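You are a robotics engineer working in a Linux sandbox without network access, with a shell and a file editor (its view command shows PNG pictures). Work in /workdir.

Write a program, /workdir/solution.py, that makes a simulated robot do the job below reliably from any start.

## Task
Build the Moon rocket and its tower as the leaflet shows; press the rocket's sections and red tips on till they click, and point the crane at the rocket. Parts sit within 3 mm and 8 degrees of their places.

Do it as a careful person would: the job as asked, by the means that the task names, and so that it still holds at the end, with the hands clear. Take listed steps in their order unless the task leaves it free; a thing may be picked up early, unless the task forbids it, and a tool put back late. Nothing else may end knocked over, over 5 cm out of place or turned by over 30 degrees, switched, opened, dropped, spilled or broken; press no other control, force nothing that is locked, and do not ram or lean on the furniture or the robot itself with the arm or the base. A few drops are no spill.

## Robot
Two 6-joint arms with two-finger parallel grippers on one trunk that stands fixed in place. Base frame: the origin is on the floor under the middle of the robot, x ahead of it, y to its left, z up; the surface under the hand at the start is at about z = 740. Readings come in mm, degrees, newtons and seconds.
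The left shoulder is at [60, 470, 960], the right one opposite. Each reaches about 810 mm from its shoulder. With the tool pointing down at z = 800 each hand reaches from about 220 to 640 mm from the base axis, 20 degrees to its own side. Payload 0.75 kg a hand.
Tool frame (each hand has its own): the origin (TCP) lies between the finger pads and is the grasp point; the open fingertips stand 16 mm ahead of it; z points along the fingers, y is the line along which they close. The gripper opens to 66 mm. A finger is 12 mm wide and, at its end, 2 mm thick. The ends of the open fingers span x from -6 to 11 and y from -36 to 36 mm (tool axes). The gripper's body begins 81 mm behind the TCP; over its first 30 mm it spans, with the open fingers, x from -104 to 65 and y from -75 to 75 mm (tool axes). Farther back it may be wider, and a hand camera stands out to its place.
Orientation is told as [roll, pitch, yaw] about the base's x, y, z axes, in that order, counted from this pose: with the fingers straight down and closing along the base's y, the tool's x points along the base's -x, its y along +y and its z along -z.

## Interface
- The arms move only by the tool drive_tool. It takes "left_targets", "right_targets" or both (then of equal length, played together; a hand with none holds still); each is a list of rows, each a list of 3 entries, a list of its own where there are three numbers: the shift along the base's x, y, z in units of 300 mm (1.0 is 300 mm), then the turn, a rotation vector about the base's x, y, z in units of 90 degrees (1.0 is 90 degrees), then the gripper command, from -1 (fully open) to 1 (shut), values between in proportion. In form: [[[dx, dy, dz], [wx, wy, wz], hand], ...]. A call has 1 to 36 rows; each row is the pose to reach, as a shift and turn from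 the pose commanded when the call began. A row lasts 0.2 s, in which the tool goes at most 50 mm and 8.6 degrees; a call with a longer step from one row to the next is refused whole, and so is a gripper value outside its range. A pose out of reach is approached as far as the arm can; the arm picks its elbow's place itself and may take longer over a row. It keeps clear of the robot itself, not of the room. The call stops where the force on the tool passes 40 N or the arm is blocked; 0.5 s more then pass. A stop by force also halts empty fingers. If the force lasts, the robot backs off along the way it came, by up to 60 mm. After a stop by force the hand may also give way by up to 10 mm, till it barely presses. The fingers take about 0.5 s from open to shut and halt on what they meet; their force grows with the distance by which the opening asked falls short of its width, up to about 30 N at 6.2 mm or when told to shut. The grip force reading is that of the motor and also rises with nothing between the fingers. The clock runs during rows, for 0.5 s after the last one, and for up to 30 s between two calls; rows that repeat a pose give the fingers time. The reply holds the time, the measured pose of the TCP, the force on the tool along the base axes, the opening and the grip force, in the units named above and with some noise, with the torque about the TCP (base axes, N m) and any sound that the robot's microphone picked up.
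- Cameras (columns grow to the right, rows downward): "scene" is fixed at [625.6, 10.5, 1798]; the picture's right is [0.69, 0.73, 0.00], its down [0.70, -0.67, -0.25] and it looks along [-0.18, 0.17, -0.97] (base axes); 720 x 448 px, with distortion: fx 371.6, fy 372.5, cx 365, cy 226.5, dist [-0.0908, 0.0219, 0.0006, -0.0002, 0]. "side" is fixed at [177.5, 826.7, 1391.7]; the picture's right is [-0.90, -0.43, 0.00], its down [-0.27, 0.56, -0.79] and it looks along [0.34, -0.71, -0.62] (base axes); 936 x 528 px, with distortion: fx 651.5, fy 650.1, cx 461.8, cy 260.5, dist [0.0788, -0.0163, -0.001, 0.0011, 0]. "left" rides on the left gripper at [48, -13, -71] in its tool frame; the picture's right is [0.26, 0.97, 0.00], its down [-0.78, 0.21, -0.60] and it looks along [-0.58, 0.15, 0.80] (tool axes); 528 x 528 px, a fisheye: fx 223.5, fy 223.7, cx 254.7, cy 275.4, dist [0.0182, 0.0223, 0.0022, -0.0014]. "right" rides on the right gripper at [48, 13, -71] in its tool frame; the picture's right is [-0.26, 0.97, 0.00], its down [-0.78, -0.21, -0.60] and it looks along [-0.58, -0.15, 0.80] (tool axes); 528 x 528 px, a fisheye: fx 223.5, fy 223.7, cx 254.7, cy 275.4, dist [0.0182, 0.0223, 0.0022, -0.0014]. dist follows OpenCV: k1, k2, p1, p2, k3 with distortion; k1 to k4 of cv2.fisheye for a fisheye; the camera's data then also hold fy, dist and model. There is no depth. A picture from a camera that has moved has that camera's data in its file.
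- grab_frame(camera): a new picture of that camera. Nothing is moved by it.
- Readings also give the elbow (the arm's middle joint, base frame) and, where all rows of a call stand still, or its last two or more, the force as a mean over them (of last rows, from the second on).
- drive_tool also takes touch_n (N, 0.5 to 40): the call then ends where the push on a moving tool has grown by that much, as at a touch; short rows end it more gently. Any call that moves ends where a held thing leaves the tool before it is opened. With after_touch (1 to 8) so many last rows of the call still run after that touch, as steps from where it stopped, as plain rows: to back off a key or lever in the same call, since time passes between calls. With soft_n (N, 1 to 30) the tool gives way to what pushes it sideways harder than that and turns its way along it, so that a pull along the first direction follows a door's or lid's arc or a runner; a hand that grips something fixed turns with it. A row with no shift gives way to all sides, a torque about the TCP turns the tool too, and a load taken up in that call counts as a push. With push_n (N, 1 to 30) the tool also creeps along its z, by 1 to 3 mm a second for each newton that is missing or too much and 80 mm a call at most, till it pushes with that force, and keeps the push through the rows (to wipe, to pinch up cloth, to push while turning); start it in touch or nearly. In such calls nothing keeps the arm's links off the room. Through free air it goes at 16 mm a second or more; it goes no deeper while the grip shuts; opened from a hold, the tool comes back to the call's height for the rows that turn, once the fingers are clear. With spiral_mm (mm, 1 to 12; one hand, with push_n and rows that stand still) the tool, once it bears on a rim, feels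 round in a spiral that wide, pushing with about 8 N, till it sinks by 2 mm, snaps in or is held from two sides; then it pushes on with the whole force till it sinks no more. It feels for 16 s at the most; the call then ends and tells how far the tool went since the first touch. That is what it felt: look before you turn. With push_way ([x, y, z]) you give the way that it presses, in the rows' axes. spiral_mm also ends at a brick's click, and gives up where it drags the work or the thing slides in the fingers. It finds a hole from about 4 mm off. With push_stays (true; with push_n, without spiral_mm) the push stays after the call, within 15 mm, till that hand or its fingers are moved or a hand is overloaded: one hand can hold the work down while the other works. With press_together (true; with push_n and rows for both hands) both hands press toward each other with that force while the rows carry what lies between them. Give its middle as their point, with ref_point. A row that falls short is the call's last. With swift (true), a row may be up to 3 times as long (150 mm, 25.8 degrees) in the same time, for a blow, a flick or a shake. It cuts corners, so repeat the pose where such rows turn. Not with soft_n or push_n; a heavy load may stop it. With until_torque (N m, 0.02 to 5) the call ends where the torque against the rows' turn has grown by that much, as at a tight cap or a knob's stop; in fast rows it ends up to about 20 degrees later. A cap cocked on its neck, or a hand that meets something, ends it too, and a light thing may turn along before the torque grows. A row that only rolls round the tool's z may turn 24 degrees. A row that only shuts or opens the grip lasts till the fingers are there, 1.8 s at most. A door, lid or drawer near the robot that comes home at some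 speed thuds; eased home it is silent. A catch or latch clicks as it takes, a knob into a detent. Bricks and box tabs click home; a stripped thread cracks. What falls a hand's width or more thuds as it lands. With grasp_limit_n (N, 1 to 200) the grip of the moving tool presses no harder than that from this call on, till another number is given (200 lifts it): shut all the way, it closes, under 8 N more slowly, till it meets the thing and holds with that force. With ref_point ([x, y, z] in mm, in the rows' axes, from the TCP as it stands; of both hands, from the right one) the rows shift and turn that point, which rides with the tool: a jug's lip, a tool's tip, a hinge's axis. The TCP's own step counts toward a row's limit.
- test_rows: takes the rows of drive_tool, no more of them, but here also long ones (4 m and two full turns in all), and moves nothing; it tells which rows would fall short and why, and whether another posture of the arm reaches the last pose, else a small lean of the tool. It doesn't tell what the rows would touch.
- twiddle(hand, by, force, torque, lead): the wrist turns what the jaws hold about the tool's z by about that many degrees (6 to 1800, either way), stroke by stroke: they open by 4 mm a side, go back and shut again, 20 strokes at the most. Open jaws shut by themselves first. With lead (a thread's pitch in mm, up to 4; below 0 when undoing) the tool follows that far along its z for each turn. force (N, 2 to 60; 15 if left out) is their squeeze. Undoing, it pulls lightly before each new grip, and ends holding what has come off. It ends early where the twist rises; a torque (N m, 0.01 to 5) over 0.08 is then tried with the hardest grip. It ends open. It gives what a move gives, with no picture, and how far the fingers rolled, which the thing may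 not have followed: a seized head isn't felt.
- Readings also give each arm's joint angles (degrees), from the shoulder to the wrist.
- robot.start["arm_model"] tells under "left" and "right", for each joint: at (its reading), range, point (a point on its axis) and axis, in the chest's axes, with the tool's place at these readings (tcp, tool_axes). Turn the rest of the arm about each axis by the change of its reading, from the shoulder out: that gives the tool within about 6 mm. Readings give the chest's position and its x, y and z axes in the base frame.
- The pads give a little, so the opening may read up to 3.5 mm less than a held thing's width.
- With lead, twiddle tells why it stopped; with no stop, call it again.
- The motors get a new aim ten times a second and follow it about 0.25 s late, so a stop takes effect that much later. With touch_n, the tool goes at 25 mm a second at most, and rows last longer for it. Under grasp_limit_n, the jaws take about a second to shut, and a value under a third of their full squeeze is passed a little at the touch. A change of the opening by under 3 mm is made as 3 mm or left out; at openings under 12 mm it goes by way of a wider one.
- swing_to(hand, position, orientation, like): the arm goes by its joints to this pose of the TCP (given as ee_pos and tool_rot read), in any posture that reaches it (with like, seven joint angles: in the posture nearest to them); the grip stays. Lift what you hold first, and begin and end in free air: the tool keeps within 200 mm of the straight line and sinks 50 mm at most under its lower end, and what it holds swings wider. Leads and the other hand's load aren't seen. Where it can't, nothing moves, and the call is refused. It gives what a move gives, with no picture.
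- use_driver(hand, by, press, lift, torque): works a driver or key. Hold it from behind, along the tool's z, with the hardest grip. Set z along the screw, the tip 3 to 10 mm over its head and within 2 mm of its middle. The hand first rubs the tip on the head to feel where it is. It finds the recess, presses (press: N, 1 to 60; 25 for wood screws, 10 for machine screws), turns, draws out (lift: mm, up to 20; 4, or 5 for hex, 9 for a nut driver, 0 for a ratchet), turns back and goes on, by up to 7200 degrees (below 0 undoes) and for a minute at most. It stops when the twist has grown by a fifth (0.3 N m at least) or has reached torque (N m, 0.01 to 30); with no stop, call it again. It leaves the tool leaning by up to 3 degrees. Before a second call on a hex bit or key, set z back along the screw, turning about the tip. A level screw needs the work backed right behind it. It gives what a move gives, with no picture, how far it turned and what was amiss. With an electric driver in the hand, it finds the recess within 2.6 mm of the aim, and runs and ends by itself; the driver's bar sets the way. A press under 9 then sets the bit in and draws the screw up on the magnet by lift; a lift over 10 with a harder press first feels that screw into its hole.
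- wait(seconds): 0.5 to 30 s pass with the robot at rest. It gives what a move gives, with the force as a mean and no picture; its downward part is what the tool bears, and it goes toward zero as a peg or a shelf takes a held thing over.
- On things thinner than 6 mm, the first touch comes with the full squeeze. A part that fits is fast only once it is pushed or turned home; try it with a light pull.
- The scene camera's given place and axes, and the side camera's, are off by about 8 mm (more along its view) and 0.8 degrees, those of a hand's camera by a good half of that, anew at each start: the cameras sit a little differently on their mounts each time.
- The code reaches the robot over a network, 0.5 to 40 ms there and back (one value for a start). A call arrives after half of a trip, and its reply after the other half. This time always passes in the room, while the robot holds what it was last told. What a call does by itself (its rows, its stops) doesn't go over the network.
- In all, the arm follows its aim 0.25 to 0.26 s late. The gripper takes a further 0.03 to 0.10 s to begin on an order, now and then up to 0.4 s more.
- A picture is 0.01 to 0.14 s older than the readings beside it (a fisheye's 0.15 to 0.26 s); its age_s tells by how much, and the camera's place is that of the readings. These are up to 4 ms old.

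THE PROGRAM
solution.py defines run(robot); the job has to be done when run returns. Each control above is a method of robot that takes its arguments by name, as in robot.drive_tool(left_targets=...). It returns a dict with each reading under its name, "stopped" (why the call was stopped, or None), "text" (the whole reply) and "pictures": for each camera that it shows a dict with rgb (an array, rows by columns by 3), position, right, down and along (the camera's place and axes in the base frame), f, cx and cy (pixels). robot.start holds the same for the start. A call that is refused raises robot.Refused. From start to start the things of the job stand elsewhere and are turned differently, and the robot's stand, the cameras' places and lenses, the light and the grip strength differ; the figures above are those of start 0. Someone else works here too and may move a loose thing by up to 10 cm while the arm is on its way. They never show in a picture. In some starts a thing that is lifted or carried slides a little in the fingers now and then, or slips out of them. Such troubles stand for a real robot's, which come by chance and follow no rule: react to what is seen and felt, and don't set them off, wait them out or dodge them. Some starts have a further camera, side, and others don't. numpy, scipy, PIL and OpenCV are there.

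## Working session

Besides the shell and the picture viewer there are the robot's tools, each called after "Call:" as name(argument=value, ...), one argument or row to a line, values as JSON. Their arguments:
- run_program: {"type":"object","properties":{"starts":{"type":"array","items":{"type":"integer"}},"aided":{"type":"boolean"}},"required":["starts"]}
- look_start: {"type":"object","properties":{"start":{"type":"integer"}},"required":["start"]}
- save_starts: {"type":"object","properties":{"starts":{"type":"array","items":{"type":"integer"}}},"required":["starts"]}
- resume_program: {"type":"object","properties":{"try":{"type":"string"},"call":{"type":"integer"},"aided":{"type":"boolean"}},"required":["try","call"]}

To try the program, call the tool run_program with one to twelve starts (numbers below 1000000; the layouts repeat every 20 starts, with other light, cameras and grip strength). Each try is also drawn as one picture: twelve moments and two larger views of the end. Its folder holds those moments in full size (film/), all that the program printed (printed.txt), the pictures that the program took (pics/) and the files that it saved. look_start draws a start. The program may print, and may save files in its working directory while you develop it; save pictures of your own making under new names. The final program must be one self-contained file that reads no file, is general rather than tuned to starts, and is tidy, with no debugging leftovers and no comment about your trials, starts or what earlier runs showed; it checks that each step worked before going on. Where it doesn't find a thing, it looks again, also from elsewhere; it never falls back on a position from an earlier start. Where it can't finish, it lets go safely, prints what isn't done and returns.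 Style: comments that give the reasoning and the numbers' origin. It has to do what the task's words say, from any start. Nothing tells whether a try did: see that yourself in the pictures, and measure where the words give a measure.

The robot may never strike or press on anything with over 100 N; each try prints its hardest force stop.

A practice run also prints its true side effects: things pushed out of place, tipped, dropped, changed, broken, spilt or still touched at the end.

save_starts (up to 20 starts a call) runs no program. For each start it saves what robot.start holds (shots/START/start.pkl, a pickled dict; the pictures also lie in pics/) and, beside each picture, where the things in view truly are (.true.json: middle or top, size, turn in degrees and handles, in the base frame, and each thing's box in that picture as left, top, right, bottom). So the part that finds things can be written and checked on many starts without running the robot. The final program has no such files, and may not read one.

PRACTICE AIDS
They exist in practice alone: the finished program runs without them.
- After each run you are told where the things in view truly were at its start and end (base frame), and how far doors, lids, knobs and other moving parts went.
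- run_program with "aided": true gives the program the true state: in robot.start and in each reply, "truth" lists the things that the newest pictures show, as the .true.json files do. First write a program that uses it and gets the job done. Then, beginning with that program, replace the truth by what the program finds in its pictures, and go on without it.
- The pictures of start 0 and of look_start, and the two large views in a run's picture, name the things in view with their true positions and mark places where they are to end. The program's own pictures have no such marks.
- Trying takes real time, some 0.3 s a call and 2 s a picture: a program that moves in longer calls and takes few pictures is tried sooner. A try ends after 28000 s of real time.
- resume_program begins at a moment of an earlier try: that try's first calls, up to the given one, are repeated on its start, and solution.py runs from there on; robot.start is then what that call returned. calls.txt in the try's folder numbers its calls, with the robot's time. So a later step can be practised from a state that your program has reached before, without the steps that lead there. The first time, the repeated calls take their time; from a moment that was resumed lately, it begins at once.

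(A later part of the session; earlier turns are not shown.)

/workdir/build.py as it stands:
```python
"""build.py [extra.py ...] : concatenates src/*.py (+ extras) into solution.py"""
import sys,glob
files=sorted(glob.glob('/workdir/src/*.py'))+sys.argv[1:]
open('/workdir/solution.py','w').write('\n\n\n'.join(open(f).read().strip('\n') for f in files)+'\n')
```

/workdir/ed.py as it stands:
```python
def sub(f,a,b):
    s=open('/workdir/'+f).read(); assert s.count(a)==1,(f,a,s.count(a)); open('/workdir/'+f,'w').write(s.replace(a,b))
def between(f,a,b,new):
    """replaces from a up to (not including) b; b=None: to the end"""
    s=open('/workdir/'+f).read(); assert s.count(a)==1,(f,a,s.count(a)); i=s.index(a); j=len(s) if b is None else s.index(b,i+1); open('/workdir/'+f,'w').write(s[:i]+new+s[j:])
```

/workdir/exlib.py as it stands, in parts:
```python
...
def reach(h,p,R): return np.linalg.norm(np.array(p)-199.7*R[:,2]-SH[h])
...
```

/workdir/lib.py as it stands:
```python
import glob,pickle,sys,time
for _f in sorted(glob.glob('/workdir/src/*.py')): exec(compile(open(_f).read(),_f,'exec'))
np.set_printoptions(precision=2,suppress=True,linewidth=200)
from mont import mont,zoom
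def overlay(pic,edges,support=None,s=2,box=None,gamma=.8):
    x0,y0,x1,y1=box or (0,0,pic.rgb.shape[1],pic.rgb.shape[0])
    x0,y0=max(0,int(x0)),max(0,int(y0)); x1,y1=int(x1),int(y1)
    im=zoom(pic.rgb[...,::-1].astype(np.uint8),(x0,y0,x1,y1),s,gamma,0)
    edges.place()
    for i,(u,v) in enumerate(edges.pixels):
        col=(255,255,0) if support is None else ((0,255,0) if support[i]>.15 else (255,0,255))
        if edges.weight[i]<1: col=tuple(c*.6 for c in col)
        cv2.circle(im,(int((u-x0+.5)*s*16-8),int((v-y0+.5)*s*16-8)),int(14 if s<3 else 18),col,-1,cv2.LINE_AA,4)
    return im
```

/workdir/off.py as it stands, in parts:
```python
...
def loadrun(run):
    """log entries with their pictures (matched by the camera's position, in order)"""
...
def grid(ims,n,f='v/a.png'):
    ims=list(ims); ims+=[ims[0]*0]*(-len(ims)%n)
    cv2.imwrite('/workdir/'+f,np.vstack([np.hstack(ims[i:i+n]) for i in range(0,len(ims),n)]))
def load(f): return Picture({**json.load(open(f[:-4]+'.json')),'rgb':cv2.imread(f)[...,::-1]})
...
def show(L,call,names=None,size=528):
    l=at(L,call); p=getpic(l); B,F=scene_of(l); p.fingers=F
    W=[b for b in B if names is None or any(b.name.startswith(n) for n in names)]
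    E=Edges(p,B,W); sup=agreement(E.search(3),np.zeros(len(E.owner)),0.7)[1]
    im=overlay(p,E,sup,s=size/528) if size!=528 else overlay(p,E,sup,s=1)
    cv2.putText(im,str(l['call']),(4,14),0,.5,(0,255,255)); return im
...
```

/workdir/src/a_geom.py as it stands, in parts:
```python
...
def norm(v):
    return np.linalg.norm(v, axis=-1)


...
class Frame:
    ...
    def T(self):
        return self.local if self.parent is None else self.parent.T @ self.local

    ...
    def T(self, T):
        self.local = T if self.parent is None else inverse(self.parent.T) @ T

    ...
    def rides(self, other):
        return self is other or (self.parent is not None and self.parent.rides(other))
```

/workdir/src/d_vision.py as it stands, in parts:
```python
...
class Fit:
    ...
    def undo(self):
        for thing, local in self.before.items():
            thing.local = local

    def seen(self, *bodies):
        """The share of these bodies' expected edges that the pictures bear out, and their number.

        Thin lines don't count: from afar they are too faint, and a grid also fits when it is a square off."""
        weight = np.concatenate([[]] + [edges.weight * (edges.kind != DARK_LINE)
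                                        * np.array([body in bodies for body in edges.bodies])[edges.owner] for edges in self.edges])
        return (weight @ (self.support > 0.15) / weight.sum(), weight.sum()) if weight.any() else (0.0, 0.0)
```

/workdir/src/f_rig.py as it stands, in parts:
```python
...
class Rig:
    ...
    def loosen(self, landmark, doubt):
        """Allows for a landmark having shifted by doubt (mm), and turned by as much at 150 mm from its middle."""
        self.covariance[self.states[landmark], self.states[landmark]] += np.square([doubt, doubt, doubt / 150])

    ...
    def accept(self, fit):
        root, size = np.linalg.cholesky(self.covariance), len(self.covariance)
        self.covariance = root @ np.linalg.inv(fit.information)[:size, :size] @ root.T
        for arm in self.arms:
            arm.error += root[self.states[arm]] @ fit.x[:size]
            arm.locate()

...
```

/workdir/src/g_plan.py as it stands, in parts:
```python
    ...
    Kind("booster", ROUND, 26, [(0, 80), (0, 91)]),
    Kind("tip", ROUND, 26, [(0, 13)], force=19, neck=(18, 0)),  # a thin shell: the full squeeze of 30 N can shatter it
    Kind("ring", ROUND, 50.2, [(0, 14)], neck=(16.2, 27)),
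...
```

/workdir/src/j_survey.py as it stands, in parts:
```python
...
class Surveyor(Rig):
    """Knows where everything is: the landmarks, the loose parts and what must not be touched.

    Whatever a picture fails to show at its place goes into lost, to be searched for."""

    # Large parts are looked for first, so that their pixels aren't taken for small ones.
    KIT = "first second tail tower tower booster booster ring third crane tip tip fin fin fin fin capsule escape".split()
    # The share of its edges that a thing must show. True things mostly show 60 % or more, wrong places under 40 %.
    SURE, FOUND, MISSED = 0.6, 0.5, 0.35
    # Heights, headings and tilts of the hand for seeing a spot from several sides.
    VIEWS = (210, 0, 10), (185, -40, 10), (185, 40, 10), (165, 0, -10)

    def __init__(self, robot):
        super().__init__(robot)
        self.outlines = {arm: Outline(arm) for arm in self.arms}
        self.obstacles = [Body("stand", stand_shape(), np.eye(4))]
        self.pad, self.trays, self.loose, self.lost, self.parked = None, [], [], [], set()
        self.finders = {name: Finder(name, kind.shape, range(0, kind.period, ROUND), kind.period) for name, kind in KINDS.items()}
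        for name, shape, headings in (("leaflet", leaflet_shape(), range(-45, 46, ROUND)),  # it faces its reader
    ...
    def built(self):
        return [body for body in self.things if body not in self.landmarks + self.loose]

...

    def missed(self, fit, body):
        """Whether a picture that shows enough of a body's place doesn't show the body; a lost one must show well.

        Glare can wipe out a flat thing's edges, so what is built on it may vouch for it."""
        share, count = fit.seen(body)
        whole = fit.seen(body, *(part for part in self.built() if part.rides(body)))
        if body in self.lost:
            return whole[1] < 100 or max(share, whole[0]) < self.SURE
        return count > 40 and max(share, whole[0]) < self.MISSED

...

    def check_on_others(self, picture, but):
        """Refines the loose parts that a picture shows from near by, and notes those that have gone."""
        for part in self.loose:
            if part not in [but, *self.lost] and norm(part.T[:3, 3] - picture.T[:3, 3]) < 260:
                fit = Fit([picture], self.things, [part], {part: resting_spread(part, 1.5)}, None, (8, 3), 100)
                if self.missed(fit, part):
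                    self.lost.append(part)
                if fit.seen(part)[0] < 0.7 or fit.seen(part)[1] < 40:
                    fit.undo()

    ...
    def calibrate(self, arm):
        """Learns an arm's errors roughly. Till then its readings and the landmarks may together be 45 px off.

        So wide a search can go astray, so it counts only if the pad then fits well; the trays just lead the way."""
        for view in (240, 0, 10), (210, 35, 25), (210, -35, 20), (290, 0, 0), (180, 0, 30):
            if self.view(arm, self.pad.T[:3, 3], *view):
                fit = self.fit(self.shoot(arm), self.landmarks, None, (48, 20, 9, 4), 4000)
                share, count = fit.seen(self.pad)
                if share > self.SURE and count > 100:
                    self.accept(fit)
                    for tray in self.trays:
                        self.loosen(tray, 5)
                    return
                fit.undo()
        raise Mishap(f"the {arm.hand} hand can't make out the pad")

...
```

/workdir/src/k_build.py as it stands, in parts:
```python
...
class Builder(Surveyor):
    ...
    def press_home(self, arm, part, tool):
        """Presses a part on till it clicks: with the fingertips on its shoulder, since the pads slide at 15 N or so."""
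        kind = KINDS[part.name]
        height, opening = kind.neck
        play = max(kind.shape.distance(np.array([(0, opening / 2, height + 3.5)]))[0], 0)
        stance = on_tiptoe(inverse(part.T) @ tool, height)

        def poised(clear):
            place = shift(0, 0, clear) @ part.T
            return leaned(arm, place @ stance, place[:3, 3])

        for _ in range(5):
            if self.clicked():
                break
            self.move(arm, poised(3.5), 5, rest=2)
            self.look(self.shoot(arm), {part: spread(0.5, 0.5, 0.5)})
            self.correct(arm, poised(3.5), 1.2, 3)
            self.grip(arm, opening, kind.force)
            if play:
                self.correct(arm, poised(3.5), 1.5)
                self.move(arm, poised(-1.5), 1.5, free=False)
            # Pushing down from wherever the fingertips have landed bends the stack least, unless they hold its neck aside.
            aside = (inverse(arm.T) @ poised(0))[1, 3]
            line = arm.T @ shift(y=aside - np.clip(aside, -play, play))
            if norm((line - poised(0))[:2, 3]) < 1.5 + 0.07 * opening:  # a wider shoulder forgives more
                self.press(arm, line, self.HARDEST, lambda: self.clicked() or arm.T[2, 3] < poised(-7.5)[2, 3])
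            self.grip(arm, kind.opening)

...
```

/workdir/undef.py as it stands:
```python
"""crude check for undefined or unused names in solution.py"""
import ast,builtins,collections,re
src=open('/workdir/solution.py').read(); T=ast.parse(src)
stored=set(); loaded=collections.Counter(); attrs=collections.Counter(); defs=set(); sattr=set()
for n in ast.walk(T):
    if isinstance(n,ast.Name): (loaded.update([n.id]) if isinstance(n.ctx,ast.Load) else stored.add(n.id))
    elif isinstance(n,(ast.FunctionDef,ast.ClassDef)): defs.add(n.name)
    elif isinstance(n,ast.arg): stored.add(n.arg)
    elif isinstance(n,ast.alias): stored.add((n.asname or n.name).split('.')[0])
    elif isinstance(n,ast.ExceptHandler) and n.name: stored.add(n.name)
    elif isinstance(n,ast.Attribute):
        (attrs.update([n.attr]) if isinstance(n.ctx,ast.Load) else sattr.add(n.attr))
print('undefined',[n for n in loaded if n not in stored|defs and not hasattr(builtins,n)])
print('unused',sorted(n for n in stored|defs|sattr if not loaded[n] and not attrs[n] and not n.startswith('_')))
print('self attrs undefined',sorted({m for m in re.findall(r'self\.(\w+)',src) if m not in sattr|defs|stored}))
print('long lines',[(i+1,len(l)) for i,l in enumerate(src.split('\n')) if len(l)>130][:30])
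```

```bash
cd /workdir && grep -n -A26 "def press_home" old/src_033/k_build.py | grep -E "grip|poised"; for r in 032_start51:265 033_start70:281 033_start70:242 032_start48:317; do awk -v a=${r#*:} '$1>=a && $1<a+45' runs/${r%:*}/log.txt | sed -n '/PRESS_HOME/,/CONFIRM/p' | grep -E "grip|bear|snap" | cut -c1-130; echo; done
```

```text
288-        def poised(clear):
295-            self.move(arm, poised(3.5), 5, rest=2)
297-            self.correct(arm, poised(3.5), 1.2, 3)
298-            self.grip(arm, opening, kind.force - 3)
300-                self.correct(arm, poised(3.5), 1.5)
301-                self.move(arm, poised(-1.5), 1.5, free=False)
303-            aside = (inverse(arm.T) @ poised(0))[1, 3]
 288   584   grip 9 -> 8.2 0.2 [0.4 0.2 2.8]
 289   586     bear 4 trim [0. 0.] off [-0.6  0.4 -1.3  0.1  0.2 -0.1] F [ 1.7 -1.4  1. ] w 8.2
 290   587     bear 8 trim [ 0.5 -0.3] off [-1.7  1.1 -4.1  0.4  0.6 -0.1] F [-0.1  1.2  3.2] w 8.4
 291   588     bear 8 trim [ 1.9 -1.1] off [-0.9  0.5 -4.8  0.2  0.3 -0.1] F [-1.   0.9  4.7] w 8.4
 292   590     bear 8 trim [ 2.6 -1.5] off [-0.7  0.4 -5.2  0.2  0.3 -0.1] F [-6.2  3.8  4.2] w 8.6
 293   591     bear 12 trim [ 3.1 -1.8] off [-0.6 -0.  -6.   0.4  0.6 -0.1] F [-2.7  2.2  8.5] w 8.7
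 294   592     bear 16 trim [ 3.5 -1.8] off [ 0.6 -1.1 -6.3  0.2  0.3 -0.1] F [ 1.5 -2.  13. ] w 8.7
 295   594     bear 16 trim [ 3.  -0.9] off [-0.2 -0.3 -6.8  0.4  0.5 -0.2] F [-0.5 -0.6 12.9] w 8.9
 296   595     bear 20 trim [ 3.2 -0.7] off [ 0.2 -0.5 -7.3  0.2  0.3 -0.1] F [ 3.4 -3.2 17.9] w 9.1
 297         !! ['heard: snap', 'stops so far: 1, the hardest at 40 N']
 297   596     bear 24 trim [ 3.  -0.3] off [-0.9  1.1 -9.   0.7  0.8  0.1] F [-3.2  2.7 20.6] w 9.5
 298   598     bear 16 trim [ 2.3 -0.7] off [ 0.2 -0.2 -8.9  0.3  0.3 -0. ] F [ 3.  -2.  14.5] w 9.5
 299   599     bear 8 trim [ 1.1 -0.3] off [ 0.5 -0.2 -8.6  0.1  0.3 -0.1] F [-0.4 -0.4  8.4] w 9.7
 300   601     bear 0 trim [0. 0.] off [ 1.1 -0.5 -8.1  0.1  0.  -0. ] F [ 1.8 -1.7  2.7] w 9.3
 301   602   grip 42.0 -> 42.4 0.1 [ 0.4 -0.1  0.2]

 300   567   grip 14 -> 13.7 0.1 [-0.   0.4  3. ]
 301   569     bear 4 trim [0. 0.] off [ 0.3 -0.1 -1.   0.  -0.1  0. ] F [ 3.5 -3.   2.6] w 13.9
 302   570     bear 8 trim [-0.3  0.1] off [ 0.   0.4 -1.7  0.  -0.1  0. ] F [ 4.4 -4.   8. ] w 14.2
 303   571     bear 12 trim [-0.3 -0.2] off [-1.   0.5 -2.1  0.1  0.1  0. ] F [0.6 0.9 8. ] w 14.4
 304   573     bear 12 trim [ 0.5 -0.6] off [-1.3  0.8 -2.2  0.1  0.2  0. ] F [-2.9  2.2  6.9] w 14.4
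 305   574     bear 12 trim [ 1.6 -1.2] off [-0.3  0.2 -2.1  0.2  0.3 -0. ] F [-3.8  2.9  6.8] w 14.4
 306   576     bear 16 trim [ 1.8 -1.3] off [ 0.8 -0.  -2.6  0.1  0.   0. ] F [-0.1 -0.7 13. ] w 14.6
 307   577     bear 16 trim [ 1.1 -1.3] off [ 0.7 -0.  -2.7  0.1  0.   0. ] F [-0.1  0.8 13.3] w 14.6
 308   578     bear 16 trim [ 0.6 -1.3] off [ 0.9 -0.2 -3.   0.1  0.   0. ] F [ 2.6 -2.  14.7] w 14.9
 309   580     bear 20 trim [-0.2 -1.2] off [ 0.2 -0.1 -3.4 -0.1 -0.   0. ] F [ 4.1 -3.  15.9] w 15.4
 310   581     bear 24 trim [-0.4 -1.1] off [-1.5 -0.  -4.3 -0.1  0.3  0.1] F [-0.7  1.1 18.7] w 15.6
 311   583     bear 24 trim [ 0.8 -1.1] off [-1.2 -0.2 -4.6 -0.1  0.3  0.1] F [-2.7  0.9 19.4] w 15.8
 312   584     bear 24 trim [ 1.7 -0.9] off [-1.  -0.3 -4.7 -0.1  0.3  0.1] F [-2.9  1.  19.8] w 15.8
 313         !! ['heard: snap']
 313   585     bear 28 trim [ 2.5 -0.6] off [-0.1  0.4 -5.7 -0.   0.2  0.1] F [ 1.8 -1.4 24.2] w 16.3
 314   587     bear 20 trim [ 1.8 -0.6] off [-0.3  0.5 -5.5  0.   0.4  0.1] F [ 1.5 -0.2 18.6] w 16.3
 315   588     bear 12 trim [ 1.2 -0.6] off [ 0.3  0.3 -5.5  0.1  0.2  0.1] F [ 0.8  0.4 11.8] w 16.3
 316   590     bear 4 trim [ 0.3 -0.3] off [ 0.7  0.2 -5.4  0.  -0.   0.1] F [ 4.2 -3.3  5.6] w 16.6
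 317   591     bear 0 trim [0. 0.] off [ 0.6  0.1 -5.2  0.  -0.   0.1] F [ 4.  -2.5  1.5] w 16.3
 318   592   grip 42.0 -> 42.5 0.1 [ 0.   0.2 -1.5]

 263   510   grip 14 -> 14.9 0.0 [-0.3  0.8  2.3]
 264   512     bear 4 trim [0. 0.] off [-1.4 -0.1 -1.2 -0.2  0.4 -0.1] F [ 0.  -0.8  1.8] w 13.7
 265   513     bear 4 trim [1.1 0.1] off [-1.2 -0.2 -1.2 -0.3  0.3 -0.1] F [0.6 0.8 2.2] w 13.7
 266   515     bear 4 trim [2.1 0.2] off [-0.3  0.3 -1.2 -0.3  0.3 -0.1] F [-1.5  1.8  3. ] w 13.7
 267   516     bear 8 trim [ 2.3 -0. ] off [ 0.1  0.3 -1.7 -0.3  0.4 -0.1] F [-2.1  2.2  5.2] w 13.4
 268   518     bear 12 trim [ 2.2 -0.3] off [ 0.4 -0.1 -2.1 -0.3  0.4 -0.1] F [-1.3  4.2  8.7] w 13.7
 269   519     bear 16 trim [ 1.9 -0.2] off [ 1.   0.3 -3.2 -0.3  0.5  0. ] F [-0.9  4.8 12.3] w 14.9
 270   520     bear 16 trim [ 1.1 -0.4] off [ 1.3  0.4 -3.7 -0.2  0.6  0.2] F [-0.2  1.8 13.2] w 14.9
 271   522     bear 16 trim [ 0.1 -0.7] off [ 1.2  0.5 -3.8 -0.2  0.6  0.2] F [ 0.   2.4 14. ] w 14.9
 272   523     bear 20 trim [-0.9 -1.1] off [ 1.   1.1 -4.8 -0.3  0.4  0.4] F [ 0.4  2.5 17. ] w 15.4
 273   524     bear 20 trim [-1.7 -2. ] off [ 1.   1.1 -4.9 -0.3  0.5  0.4] F [ 1.5  0.2 16.8] w 15.4
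 274   526     bear 20 trim [-2.5 -2.9] off [ 1.   1.1 -5.2 -0.2  0.4  0.3] F [-0.1  3.8 18.3] w 15.6
 275         !! ['heard: snap']
 275   527     bear 24 trim [-3.3 -3.5] off [ 0.9  1.  -6.6 -0.3  0.4  0.6] F [ 2.1  1.  20.2] w 15.6
 276   528     bear 16 trim [-2.3 -2.3] off [ 1.   1.  -6.4 -0.3  0.4  0.6] F [-1.1  1.7 13.8] w 15.6
 277   530     bear 8 trim [-1.6 -1.6] off [ 1.   1.  -6.2 -0.3  0.3  0.5] F [ 0.6 -1.7  6.3] w 15.8
 278   531     bear 0 trim [0. 0.] off [ 1.7  1.4 -5.6 -0.1  0.   0.3] F [ 0.1 -2.4  0.3] w 15.1
 279   532   grip 42.0 -> 42.0 0.0 [-0.1 -0.6 -0.7]

 341   701   grip 9 -> 8.1 0.1 [ 0.2 -0.9  4.9]
 342   702     bear 4 trim [0. 0.] off [-1.2 -0.4 -0.9  0.3  0.3  0. ] F [-4.   3.3  0.2] w 8.1
 343   704     bear 4 trim [1.  0.4] off [-0.7 -0.8 -1.2  0.1  0.1  0. ] F [ 2.5 -2.3  0.8] w 8.1
 344   705     bear 4 trim [1.5 1. ] off [-0.7 -0.7 -1.4  0.1  0.1  0. ] F [-1.   0.8  0.7] w 8.1
 345   706     bear 8 trim [2.1 1.6] off [-0.  -0.5 -2.8  0.1 -0.  -0.1] F [ 1.  -1.9  5.4] w 8.7
 346   708     bear 12 trim [2.2 2. ] off [-0.6 -0.1 -3.4  0.2  0.1 -0.1] F [-1.6  1.6  8.9] w 9.3
 347         !! ['heard: snap']
 347   709     bear 16 trim [2.7 2.1] off [-0.1 -0.3 -4.6  0.1 -0.  -0.2] F [ 2.9 -3.  14.4] w 9.3
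 348   710     bear 8 trim [1.4 1.2] off [-0.4 -0.1 -4.6  0.2  0.2 -0.2] F [ 2.2 -2.4  7.6] w 9.6
 349   712     bear 0 trim [0. 0.] off [ 1.7 -2.1 -3.6 -0.4 -0.5 -0.3] F [ 6.  -4.7  5.3] w 8.7
 350   713   grip 42.0 -> 41.7 0.0 [ 0.1  0.3 -0.2]
```

```bash
cd /workdir && export OMP_NUM_THREADS=1
python - <<'E'
from ed import *
between('src/j_survey.py','    def missed(self, fit, body):','    def check_on_others(','''    def shown(self, fit, body):
        """The share of a body's edges that fit, and their number.

        Glare can wipe out a flat thing's edges, so what is built on it may vouch for it."""
        share, count = fit.seen(body)
        return max(share, fit.seen(body, *(part for part in self.built() if part.rides(body)))[0]), count

    def missed(self, fit, body):
        """Whether a picture that shows enough of a body's place doesn't show the body; a lost one must show well."""
        share, count = self.shown(fit, body)
        return (count < self.PLENTY or share < self.SURE) if body in self.lost else (count > 40 and share < self.MISSED)

    def look(self, picture, free=None, reach=(9, 3), guesses=300, without=()):
        """Fits the arm, the landmarks and the free things to a picture of a hand.

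        A tray that doesn't fit is just left out, since each part on it is looked for by itself."""
        free, covariance = free or {}, self.covariance.copy()
        fixed = [body for body in self.things if body not in [*self.loose, *free] and not any(map(body.rides, without))]
        fit = self.fit(picture, fixed + list(free), free, reach, guesses)
        share, count = self.shown(fit, self.pad)
        if self.pad in fixed and share < self.SURE and count >= self.PLENTY:  # a wider search catches it after a nudge
            fit.undo()
            self.loosen(self.pad, 8)
            fit = self.fit(picture, fixed + list(free), free, (max(reach[0], 30), 9, 3), max(guesses, 2000))
            if self.shown(fit, self.pad)[0] < max(share + 0.15, self.SURE) or fit.seen(self.pad)[1] < self.PLENTY:
                fit.undo()
                self.covariance = covariance.copy()
                fit = self.fit(picture, fixed + list(free), free, reach, guesses)
        moved = [body for body in self.landmarks if body in fixed and self.missed(fit, body)]
        gone = self.pad in moved and (count >= self.PLENTY or self.pad in self.lost)
        self.lost = [body for body in self.lost if body not in fixed] + [self.pad] * gone
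        if not moved:
            self.accept(fit)
            return fit
        fit.undo()
        self.covariance = covariance
        return self.look(picture, free, reach, guesses, [*without, *moved])

''')
sub('src/j_survey.py','''    SURE, FOUND, MISSED = 0.6, 0.5, 0.35
''','''    SURE, FOUND, MISSED = 0.6, 0.5, 0.35
    PLENTY = 100  # points on the pad's edges; fewer may all be on one straight edge, and fit anywhere along it
''')
sub('src/j_survey.py','if share > self.SURE and count > 100:','if share > self.SURE and count >= self.PLENTY:')
sub('src/g_plan.py','neck=(18, 0)),','neck=(15, 13)),')
sub('src/k_build.py','''            if norm((line - poised(0))[:2, 3]) < 1.5 + 0.07 * opening:  # a wider shoulder forgives more
''','''            # A wider shoulder forgives more. Fingers that have squeezed themselves up a tip's cone would slide off it.
            if norm((line - poised(0))[:2, 3]) < 1.5 + 0.07 * opening and arm.T[2, 3] < poised(7)[2, 3]:
''')
E
grep -n "def between" -A8 ed.py; sed -n '/def shown/,/def scout/p' src/j_survey.py | tail -22; cat src/d_vision.py | sed -n '/^class Fit/,$p'; cat ex/dbg.py | head -60 | cut -c1-200
```

```text
3:def between(f,a,b,new):
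4-    """replaces from a up to (not including) b; b=None: to the end"""
5-    s=open('/workdir/'+f).read(); assert s.count(a)==1,(f,a,s.count(a)); i=s.index(a); j=len(s) if b is None else s.index(b,i+1); open('/workdir/'+f,'w').write(s[:i]+new+s[j:])
                fit = self.fit(picture, fixed + list(free), free, reach, guesses)
        moved = [body for body in self.landmarks if body in fixed and self.missed(fit, body)]
        gone = self.pad in moved and (count >= self.PLENTY or self.pad in self.lost)
        self.lost = [body for body in self.lost if body not in fixed] + [self.pad] * gone
        if not moved:
            self.accept(fit)
            return fit
        fit.undo()
        self.covariance = covariance
        return self.look(picture, free, reach, guesses, [*without, *moved])

    def check_on_others(self, picture, but):
        """Refines the loose parts that a picture shows from near by, and notes those that have gone."""
        for part in self.loose:
            if part not in [but, *self.lost] and norm(part.T[:3, 3] - picture.T[:3, 3]) < 260:
                fit = Fit([picture], self.things, [part], {part: resting_spread(part, 1.5)}, None, (8, 3), 100)
                if self.missed(fit, part):
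                    self.lost.append(part)
                if fit.seen(part)[0] < 0.7 or fit.seen(part)[1] < 40:
                    fit.undo()

    def scout(self, arm, point, views=VIEWS, reach=(12, 4), guesses=500, without=()):
class Fit:
    """Moves things until the edges of the wanted bodies lie on those in some pictures.

    free maps each thing that may move (a body, a hand, the camera) to the spread of its pose;
    what rides on it moves along. The spreads in linked share their columns, which come first."""

    def __init__(self, pictures, bodies, wanted, free, linked=None, reach=(6, 3), guesses=0):
        linked = linked or {}
        ends = np.cumsum([max([0] + [sigma.shape[1] for sigma in linked.values()])]
                         + [sigma.shape[1] for sigma in free.values()])
        self.free = {thing: np.zeros((6, ends[-1])) for thing in [*linked, *free]}
        for thing, sigma in linked.items():
            self.free[thing][:, :ends[0]] = sigma
        for (thing, sigma), first, last in zip(free.items(), ends, ends[1:]):
            self.free[thing][:, first:last] = sigma
        self.before = {thing: thing.local for thing in self.free}
        self.x, self.information, self.support = np.zeros(ends[-1]), np.eye(ends[-1]), None
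        for number, pixels in enumerate(reach):
            self.edges = [Edges(picture, bodies, wanted, spacing=3.0 if pixels < 8 else 5.0) for picture in pictures if wanted]
            self.edges = [edges for edges in self.edges if len(edges.owner)]
            if not self.edges:
                break
            found = np.concatenate([edges.search(pixels) for edges in self.edges], axis=1)
            rates = np.vstack([edges.rates(self.free) for edges in self.edges])
            # A roughly modelled edge pulls little, but that it is matched at all counts as much as for any other.
            weight, vote = np.hstack([(edges.precision(edges.doubt), edges.precision(0)) for edges in self.edges])
            doubt = np.concatenate([edges.doubt for edges in self.edges])
            guessing = guesses and (number == 0 or pixels > 12)
            widest = max(1.5, pixels / 6) if guessing else pixels / 2
            finest = max(0.7, pixels / 16)  # over a long way, the edges don't move quite in proportion
            blurs = np.hypot(np.r_[np.geomspace(widest, finest, 6 + int(pixels) // 2), finest, finest][:, None], 0.7 * doubt)
            # Where all is about right as it is, a wide blur may only lure the fit away to other edges.
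            results = [settle(found, rates, weight, vote, self.x, 0 * self.x, blurs[first:]) for first in (0, -4)]
            # All is guessed at once, then the free things alone, whose few edges count for little beside the others'.
            for kept in sorted({0, ends[0]} - {ends[-1]}) if guessing else ():
                trials = np.random.default_rng(0).normal(size=(guesses, len(self.x))) * np.linspace(0, 1.3, guesses)[:, None]
                trials[:, :kept] = max(results, key=lambda result: result[2])[0][:kept]
                some = slice(None, None, 1 + len(weight) // 250)
                support = agreement(found[:, some], trials @ rates[some].T, widest)[1]
                results += [settle(found, rates, weight, vote, self.x, start, blurs)
                            for start in trials[np.argsort(-np.log1p(support / 0.15) @ vote[some])[:5]]]
            step, self.information, _ = max(results, key=lambda result: result[2])
            self.support = agreement(found, rates @ step, blurs[-1])[1]
            self.x = self.x + step
            for thing, sigma in self.free.items():
                thing.T = nudge(thing.T, sigma @ step)

    def undo(self):
        for thing, local in self.before.items():
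            thing.local = local

    def seen(self, *bodies):
        """The share of these bodies' expected edges that the pictures bear out, and their number.

        Thin lines don't count: from afar they are too faint, and a grid also fits when it is a square off."""
        weight = np.concatenate([[]] + [edges.weight * (edges.kind != DARK_LINE)
                                        * np.array([body in bodies for body in edges.bodies])[edges.owner] for edges in self.edges])
        return (weight @ (self.support > 0.15) / weight.sum(), weight.sum()) if weight.any() else (0.0, 0.0)
import pickle,time,traceback,sys
np.set_printoptions(precision=1,suppress=True,linewidth=200)
LOG=[]; DRV=[]; OUT=open('log.txt','w'); CALLS=[0]
class Proxy:
    def __init__(s,robot): s.r=robot; s.start=robot.start; s.Refused=robot.Refused
    def __getattr__(s,n):
        f=getattr(s.r,n)
        def g(**k):
            r=f(**k); CALLS[0]+=1
            x=[l for l in r.get('text','').split('\n') if l and not l.startswith(('left_','right_','time','chest','left joints allow','right joints allow','left joint a','right joint a'))]
            if x and n!='grab_frame': print('%4d         !!'%CALLS[0],x,file=OUT,flush=True)
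            return r
        return g
def note(b,*a): print('%4d %5.0f'%(CALLS[0],b.reply['time']),*a,file=OUT,flush=True)
def dd(d): return np.r_[d[:3],np.degrees(d[3:])]
def hook(cls,name):
    def deco(f):
        orig=getattr(cls,name); setattr(cls,name,lambda self,*a,**k: f(orig,self,*a,**k))
    return deco
def held_err(b,arm):
    leg=getattr(b,'leg',None)
    if not arm.held or not leg: return ''
    st=leg.station.step; G=(st.ground(b.pad).T@st.local if st else leg.station.T)@leg.end_spin; d=dd(gap(G,arm.held.T))
    return 'part %s'%d if norm(d[:2])<30 else ''
@hook(Rig,'follow')
def _(orig,b,arm,path,rest=1,free=True,**o):
    q0,c0,l0=arm.q,arm.chain.angles(arm.command),arm.bias.copy(); orig(b,arm,path,rest,free,**o)
    DRV.append(dict(call=CALLS[0],hand=arm.hand,q0=q0,c0=c0,path=np.array(path),cmd=arm.chain.angles(arm.command),q=arm.q,slack=arm.slack,lead=l0,free=free,rest=rest,stop=b.reply['stopped'],F=arm.forc
@hook(Rig,'move')
def _(orig,b,arm,goal,*a,**k):
    orig(b,arm,goal,*a,**k); note(b,'  move',dd(gap(goal,arm.T))[:3],held_err(b,arm),'F',arm.force)
@hook(Rig,'stir')
def _(orig,b,arm,c,r,f):
    orig(b,arm,c,r,f); note(b,'  stir',r,held_err(b,arm),'F',arm.force)
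@hook(Rig,'grip')
def _(orig,b,arm,w,*a):
    T=arm.T; orig(b,arm,w,*a); note(b,'  grip',w,'->',arm.width,b.reply[arm.hand+'_grasp_force'],dd(gap(T,arm.T))[:3])
@hook(Rig,'bear')
def _(orig,b,arm,line,f):
    orig(b,arm,line,f); L=b.line; note(b,'    bear %d trim'%f,(line-L)[:2,3],'off',dd(gap(L,arm.T)),'F',arm.force,'w',arm.width)
@hook(Rig,'press')
def _(orig,b,arm,line,most,done):
    b.line=line; orig(b,arm,line,most,done)
@hook(Surveyor,'travel')
def _(orig,b,arm,goal):
    orig(b,arm,goal); note(b,' travel',arm.hand,goal[:3,3].round(),dd(gap(goal,arm.T))[:3],'q',np.degrees(arm.q).round(),'bias',np.degrees(arm.bias))
@hook(Surveyor,'look')
def _(orig,b,pic,free=None,*a,**k):
    arm=pic.parent; T=arm.T; B={x:x.local for x in free or {}}; P=[x.T for x in b.landmarks]
    f=orig(b,pic,free,*a,**k)
    note(b,'  look',*['%s %.2f/%d'%(x.name[0],*f.seen(x))+(' MOVED%s'%dd(gap(p,x.T))[[0,1,5]] if norm(gap(p,x.T))>2 else '') for x,p in zip(b.landmarks,P) if f.seen(x)[1]>10],'arm',dd(gap(T,arm.T))[:3
    LOG.append(dict(call=CALLS[0],pic={k:v for k,v in pic.data.items() if k!='rgb'},T=pic.T,hand=arm.hand,q=arm.q,width=arm.width,tool=arm.T,bodies=[(x.name,x.T,getattr(x.parent,'hand',None)) for x in
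    return f
@hook(Finder,'find')
def _(orig,f,views,*a):
    t=time.process_time(); body,share=orig(f,views,*a)
    print('           FIND',f.name,'%.2f'%share,*((body.T[:3,3].round(),'yaw %.0f lean %.0f'%(yaw_of(body.T),lean_of(body.T))) if body else ()),'views',len(views),'cpu %.1f'%(time.process_time()-t),fi
@hook(Builder,'take')
def _(orig,b,part,leg):
    b.leg=leg; h=leg.hold
```

```bash
cd /workdir && grep -l "left the tool" runs/*/log.txt | while read f; do awk -v f=$f '/TAKE/{t=$4} /PRESS_HOME|SHAP/{p=1} /TAKE/{p=0} /left the tool/{if(!p) print f,$1,t,substr($0,index($0,"stopped"),40)}' $f; done; awk '$1>=160 && $1<=166' runs/035_start64/calls.txt | cut -c1-200; grep -h "thud" runs/*/log.txt | wc -l; python - <<'E'
import pickle,numpy as np
np.set_printoptions(precision=1,suppress=True,linewidth=200)
from lib import *
D=pickle.load(open('runs/035_start64/drv.pkl','rb'))
for d in D:
    if d['call'] in (162,164,184,186,210): print(d['call'],len(d['path']),d['stop'],np.degrees(d['q0']),np.degrees(d['path'][:6]),np.degrees(d['q']),d['F'])
E
```

```text
runs/016_start21/log.txt 305 tip stopped in row 6 (left hand): the held t
runs/016_start21/log.txt 470 capsule stopped in row 5 (right hand): the held 
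runs/028_start26/log.txt 370 tip stopped in row 3 (left hand): the held t
runs/028_start26/log.txt 389 tip stopped in row 3 (left hand): the held t
runs/028_start26/log.txt 642 third stopped in row 3 (right hand): the held 
runs/035_start64/log.txt 164 first stopped in row 4 (left hand): the held t
runs/035_start64/log.txt 186 first stopped in row 4 (left hand): the held t
160 340.9 s drive_tool
161 342.6 s drive_tool
162 344.6 s drive_tool
163 344.6 s grab_frame
164 346.3 s drive_tool
165 347.6 s drive_tool
166 349.1 s drive_tool
1
162 5 None [-13.86  47.01  65.78   3.72  52.41   3.3 ] [[-13.86  46.66  65.63   3.72  52.91   3.3 ]
 [-13.86  46.31  65.47   3.72  53.42   3.29]
 [-13.86  45.98  65.29   3.72  53.93   3.29]
 [-13.86  45.65  65.1    3.72  54.45   3.28]
 [-13.86  45.33  64.9    3.73  54.97   3.28]] [-13.86  45.67  65.1    3.34  54.85   3.45] [-0.4 -0.4 -2.8]
164 24 stopped in row 4 (left hand): the held thing left the tool; the commanded pose is now the measured one [-13.85  45.59  65.22   3.37  54.82   3.4 ] [[-13.85  44.12  64.15   3.39  57.37   3.36]
 [-13.85  42.82  62.77   3.41  60.05   3.33]
 [-13.85  41.7   61.07   3.42  62.87   3.29]
 [-13.85  40.78  59.02   3.44  65.83   3.25]
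 [-13.85  40.09  56.59   3.45  68.96   3.22]
 [-13.85  39.65  53.72   3.46  72.27   3.18]] [-13.9   40.86  59.44   3.4   65.33   3.34] [-1.2  0.3 -2. ]
184 5 None [-14.08  45.85  68.1    2.76  51.04   8.75] [[-14.08  45.49  67.96   2.76  51.54   8.74]
 [-14.08  45.14  67.8    2.77  52.05   8.72]
 [-14.08  44.79  67.63   2.78  52.56   8.71]
 [-14.08  44.46  67.45   2.79  53.08   8.7 ]
 [-14.08  44.13  67.26   2.79  53.6    8.68]] [-14.11  44.43  67.59   3.25  53.43   8.25] [-1.4  0.4 -3.4]
186 24 stopped in row 4 (left hand): the held thing left the tool; the commanded pose is now the measured one [-14.09  44.34  67.71   3.19  53.39   8.33] [[-14.09  42.82  66.68   3.21  55.95   8.28]
 [-14.09  41.47  65.34   3.23  58.63   8.24]
 [-14.09  40.29  63.7    3.25  61.45   8.2 ]
 [-14.09  39.31  61.73   3.27  64.41   8.15]
 [-14.09  38.54  59.39   3.28  67.51   8.11]
 [-14.09  38.02  56.64   3.3   70.78   8.06]] [-14.11  39.33  62.54   3.02  63.4    8.34] [-0.6 -0.4 -2.9]
210 24 None [-14.16  42.96  69.46   4.65  52.96   0.17] [[-14.16  41.49  68.43   4.64  55.47   0.2 ]
 [-14.16  40.17  67.12   4.62  58.08   0.23]
 [-14.16  39.02  65.54   4.6   60.82   0.27]
 [-14.16  38.05  63.65   4.59  63.68   0.3 ]
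 [-14.16  37.27  61.44   4.58  66.66   0.33]
 [-14.16  36.71  58.87   4.57  69.8    0.36]] [-48.22  38.75  63.83   5.06  61.71  -1.17] [ 0.1 -1.   1.2]
```

```bash
cd /workdir && export OMP_NUM_THREADS=1 && cat > t1.py <<'E'
from off import *
L=loadrun('035_start64')
grid([show(L,c,['first']) for c in (163,170,185)],3)
E
python t1.py; cat src/e_arm.py | sed -n '/^class Arm/,$p'
```

```text
class Arm(Frame):
    """An arm with its hand. T is the tool's true pose, as far as the pictures have told it."""

    # What makes the readings wrong: offsets of the six joints, of the shoulder's place and of the
    # tool, and a small remainder that changes with the posture.
    DOUBT = np.r_[np.radians([1.2, 1, 1, 2.5, 2.5, 3.5]), 4, 4, 4, 0.7, 0.7, 0.7, np.radians([0.2, 0.2, 0.2]),
                  0.9, 0.9, 0.9, np.radians([0.2, 0.2, 0.2])]
    REMAINDER = slice(15, 21)
    # Measured from commands and readings: a joint hangs by SAG for each N m that it bears, and friction lets it
    # trail its command whichever way it last went, by PLAY and by DRAG for each N m.
    SAG = np.radians([0, 0.185, 0.165, 1, 0.45, 0])
    PLAY = np.radians([0.25, 0.2, 0.35, 0.08, 0.06, 0.25])
    DRAG = np.radians([0, 0.075, 0, 0, 0, 0])
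    # N mm for each radian that a joint is kept from its command, from the force readings in a press.
    STIFFNESS = 1000 * np.array([85, 265, 227, 54, 70, 20])

    def __init__(self, hand, start):
        self.hand, self.side = hand, 1 if hand == "left" else -1
        model, chest = start["arm_model"][hand], np.array(start["chest position"])
        self.chain = Chain(model, chest)
        self.error = np.zeros(len(self.DOUBT))
        super().__init__(np.eye(4))
        tool = pose(np.array(model["tcp"]) + chest, Rotation.from_matrix(np.array(model["tool_axes"]).T).as_matrix())
        self.given_mount = inverse(tool) @ Picture(start["pictures"][hand]).read
        self.mount = self.given_mount
        self.held, self.opening = None, OPEN
        self.read(start)
        self.take_over(self.chain.frames(self.q)[2], sure=False)
        # The camera sits a little off its told place (4 mm, half a degree); the fingers in its picture show how.
        picture = self.mounted(Picture(start["pictures"][hand]))
        Fit([picture], [], picture.fingers[:4:2], {picture: spread(4, 4, 4, 0.35, 0.35, 0.35)}, None, (30, 10, 4), 3000)
        self.mount = picture.local

    def mounted(self, picture):
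        """Makes a picture of this hand's camera ride on the hand, with the fingers as they are now."""
        picture.parent, picture.local = self, self.mount
        picture.fingers = [Body("finger", shape, self.T @ shift(0, side * self.width / 2, 0), self)
                           for side in (-1, 1) for shape in FINGERS[side]] + [Body("rail", RAIL, self.T, self)]
        return picture

    def take_over(self, command, sure):
        """Goes on from a command that the robot has set by itself."""
        self.command, self.sure, self.slack, self.bias = command, sure, np.zeros(6), np.zeros(6)

    def lead(self, q, slack):
        """How far the command must lead the joints, when they have taken up this share (-1 to 1) of their play."""
        burden = self.chain.burden(q)
        return -self.SAG * burden + slack * (self.PLAY + self.DRAG * abs(burden))

    def read(self, reply):
        self.width, self.force = reply[self.hand + "_gripper_width"], np.array(reply[self.hand + "_wrist_force"])
        self.locate(tool_pose(reply[self.hand + "_ee_pos"], reply[self.hand + "_tool_rot"]))

    def locate(self, reading=None):
        if reading is not None:
            self.q = self.chain.angles(reading)
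        self.T = self.tool_at(self.q)

    def tool_at(self, q):
        """The tool's true pose where the joints read q."""
        joints, place, tool, remainder = np.split(self.error, (6, 9, 15))
        return nudge(self.chain.frames(q + joints)[2] @ nudge(np.eye(4), tool), remainder + np.r_[place, 0, 0, 0])

    def angles(self, T):
        """What the joints must read for the tool to be truly at T (one pose or many)."""
        joints, place, tool, remainder = np.split(self.error, (6, 9, 15))
        T = T.copy()
        T[..., :3, 3] -= place + remainder[:3]
        T[..., :3, :3] = rotation(-remainder[3:]) @ T[..., :3, :3]
        return self.chain.angles(T @ inverse(nudge(np.eye(4), tool))) - joints

    def sensitivity(self):
        """The step of the tool's pose for a unit of each error."""
        return np.c_[self.chain.jacobian(self.q + self.error[:6]), np.eye(6, 3), np.kron(np.eye(2), self.T[:3, :3]),
                     np.eye(6)]

    def feasible(self, q):
        """The nearest angles within the joints' ranges, with a degree to spare for the lead of the command."""
        return np.clip(q, *(self.chain.limits + np.radians([1, -1])).T)

    def line(self, start, goal, stride):
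        """Joint angles along a straight way between poses, in steps of at most stride (mm, or sixths of a degree)."""
        step = gap(start, goal)
        count = int(max(norm(step[:3]), 6 * np.degrees(norm(step[3:]))) / stride) + 1
        return list(self.feasible(self.angles(np.array([nudge(start, step * k / count) for k in range(1, count + 1)]))))

    def sweep(self, start, goal):
        """Joint angles that turn evenly from one posture to another, in steps well within a row's limit."""
        step = goal - start
        rates = np.array([self.chain.jacobian(start + share * step) @ step for share in (0, 0.25, 0.5, 0.75, 1)])
        count = int(max(norm(rates[:, :3]).max() / 28, np.degrees(max(norm(rates[:, 3:]).max(), abs(step).max())) / 5.5)) + 1
        return [start + step * k / count for k in range(1, count + 1)]

    def yielding(self):
        """How far each joint's command must be set off for the tool to push straight down with 1 N.

        Simply commanding a lower pose would push sideways too, by up to half as much."""
        return -self.chain.jacobian(self.q)[2] / self.STIFFNESS

    def commands(self, path, push=0.0):
        """The poses to command so that the joints read these angles in spite of their friction, pushing down (N)."""
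        # The robot misses each command by 0.1 degrees or so. A joint that is right already is better left to stick.
        moving = abs(np.array(path) - self.q).max(0) > np.radians(0.06)
        poses, before, pushed = [], self.q, push * self.yielding()
        for q in path:
            self.slack = moving * np.clip(self.slack + (q - before) / np.radians(0.03), -1, 1)
            poses.append(self.chain.frames(q + pushed + self.bias + self.lead(q, self.slack))[2])
            before = q
        return poses

    def row(self, T):
        step = gap(self.command, T)
        return [list(step[:3] / 300), list(np.degrees(step[3:]) / 90), float(1 - 2 * self.opening / OPEN)]Traceback (most recent call last):
  File "/workdir/t1.py", line 3, in <module>
    grid([show(L,c,['first']) for c in (163,170,185)],3)
          ~~~~^^^^^^^^^^^^^^^
  File "/workdir/off.py", line 54, in show
    E=Edges(p,B,W); sup=agreement(E.search(3),np.zeros(len(E.owner)),0.7)[1]
  File "/workdir/src/d_vision.py", line 75, in __init__
    self.local, self.tangent = (np.vstack([run[k] for run in runs]) for k in (1, 2))
    ^^^^^^^^^^^^^^^^^^^^^^^^
  File "/workdir/src/d_vision.py", line 75, in <genexpr>
    self.local, self.tangent = (np.vstack([run[k] for run in runs]) for k in (1, 2))
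                                ~~~~~~~~~^^^^^^^^^^^^^^^^^^^^^^^^^^
    return _nx.concatenate(arrs, 0, dtype=dtype, casting=casting)
           ~~~~~~~~~~~~~~~^^^^^^^^^^^^^^^^^^^^^^^^^^^^^^^^^^^^^^^
ValueError: need at least one array to concatenate
```

View /workdir/v/a.png

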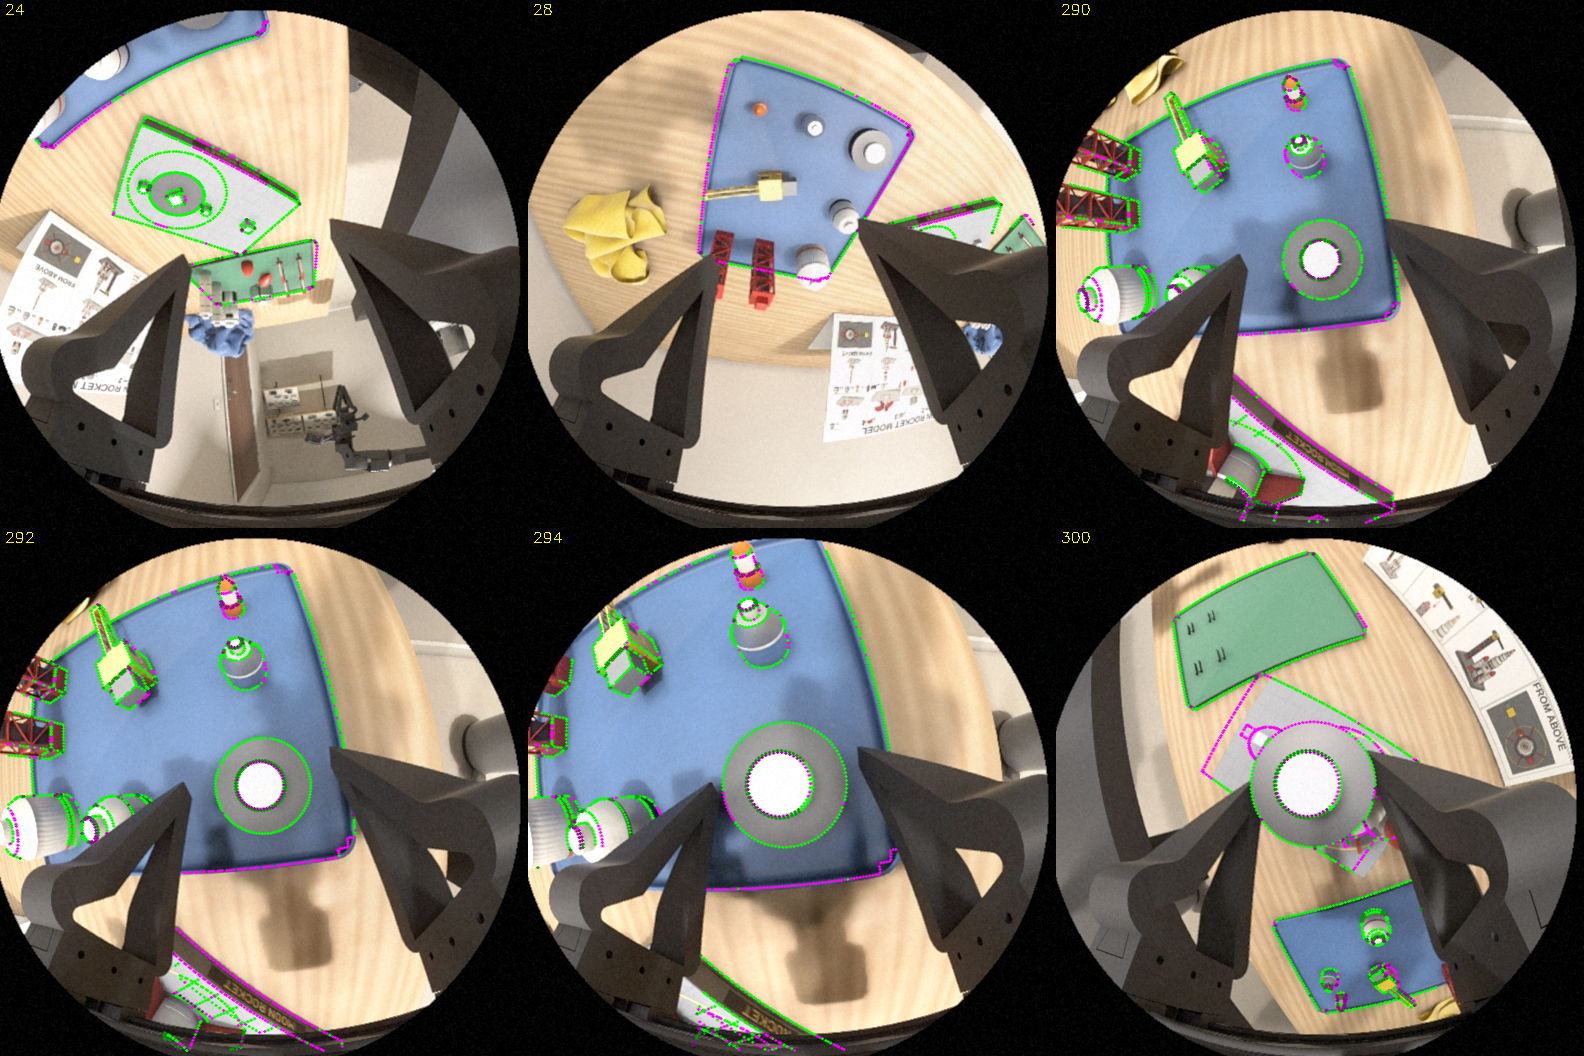

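```bash
cd /workdir && python build.py ex/dbg.py && python undef.py | head -3
```

```text
undefined []
unused ['least_squares', 'traceback']
self attrs undefined []
```

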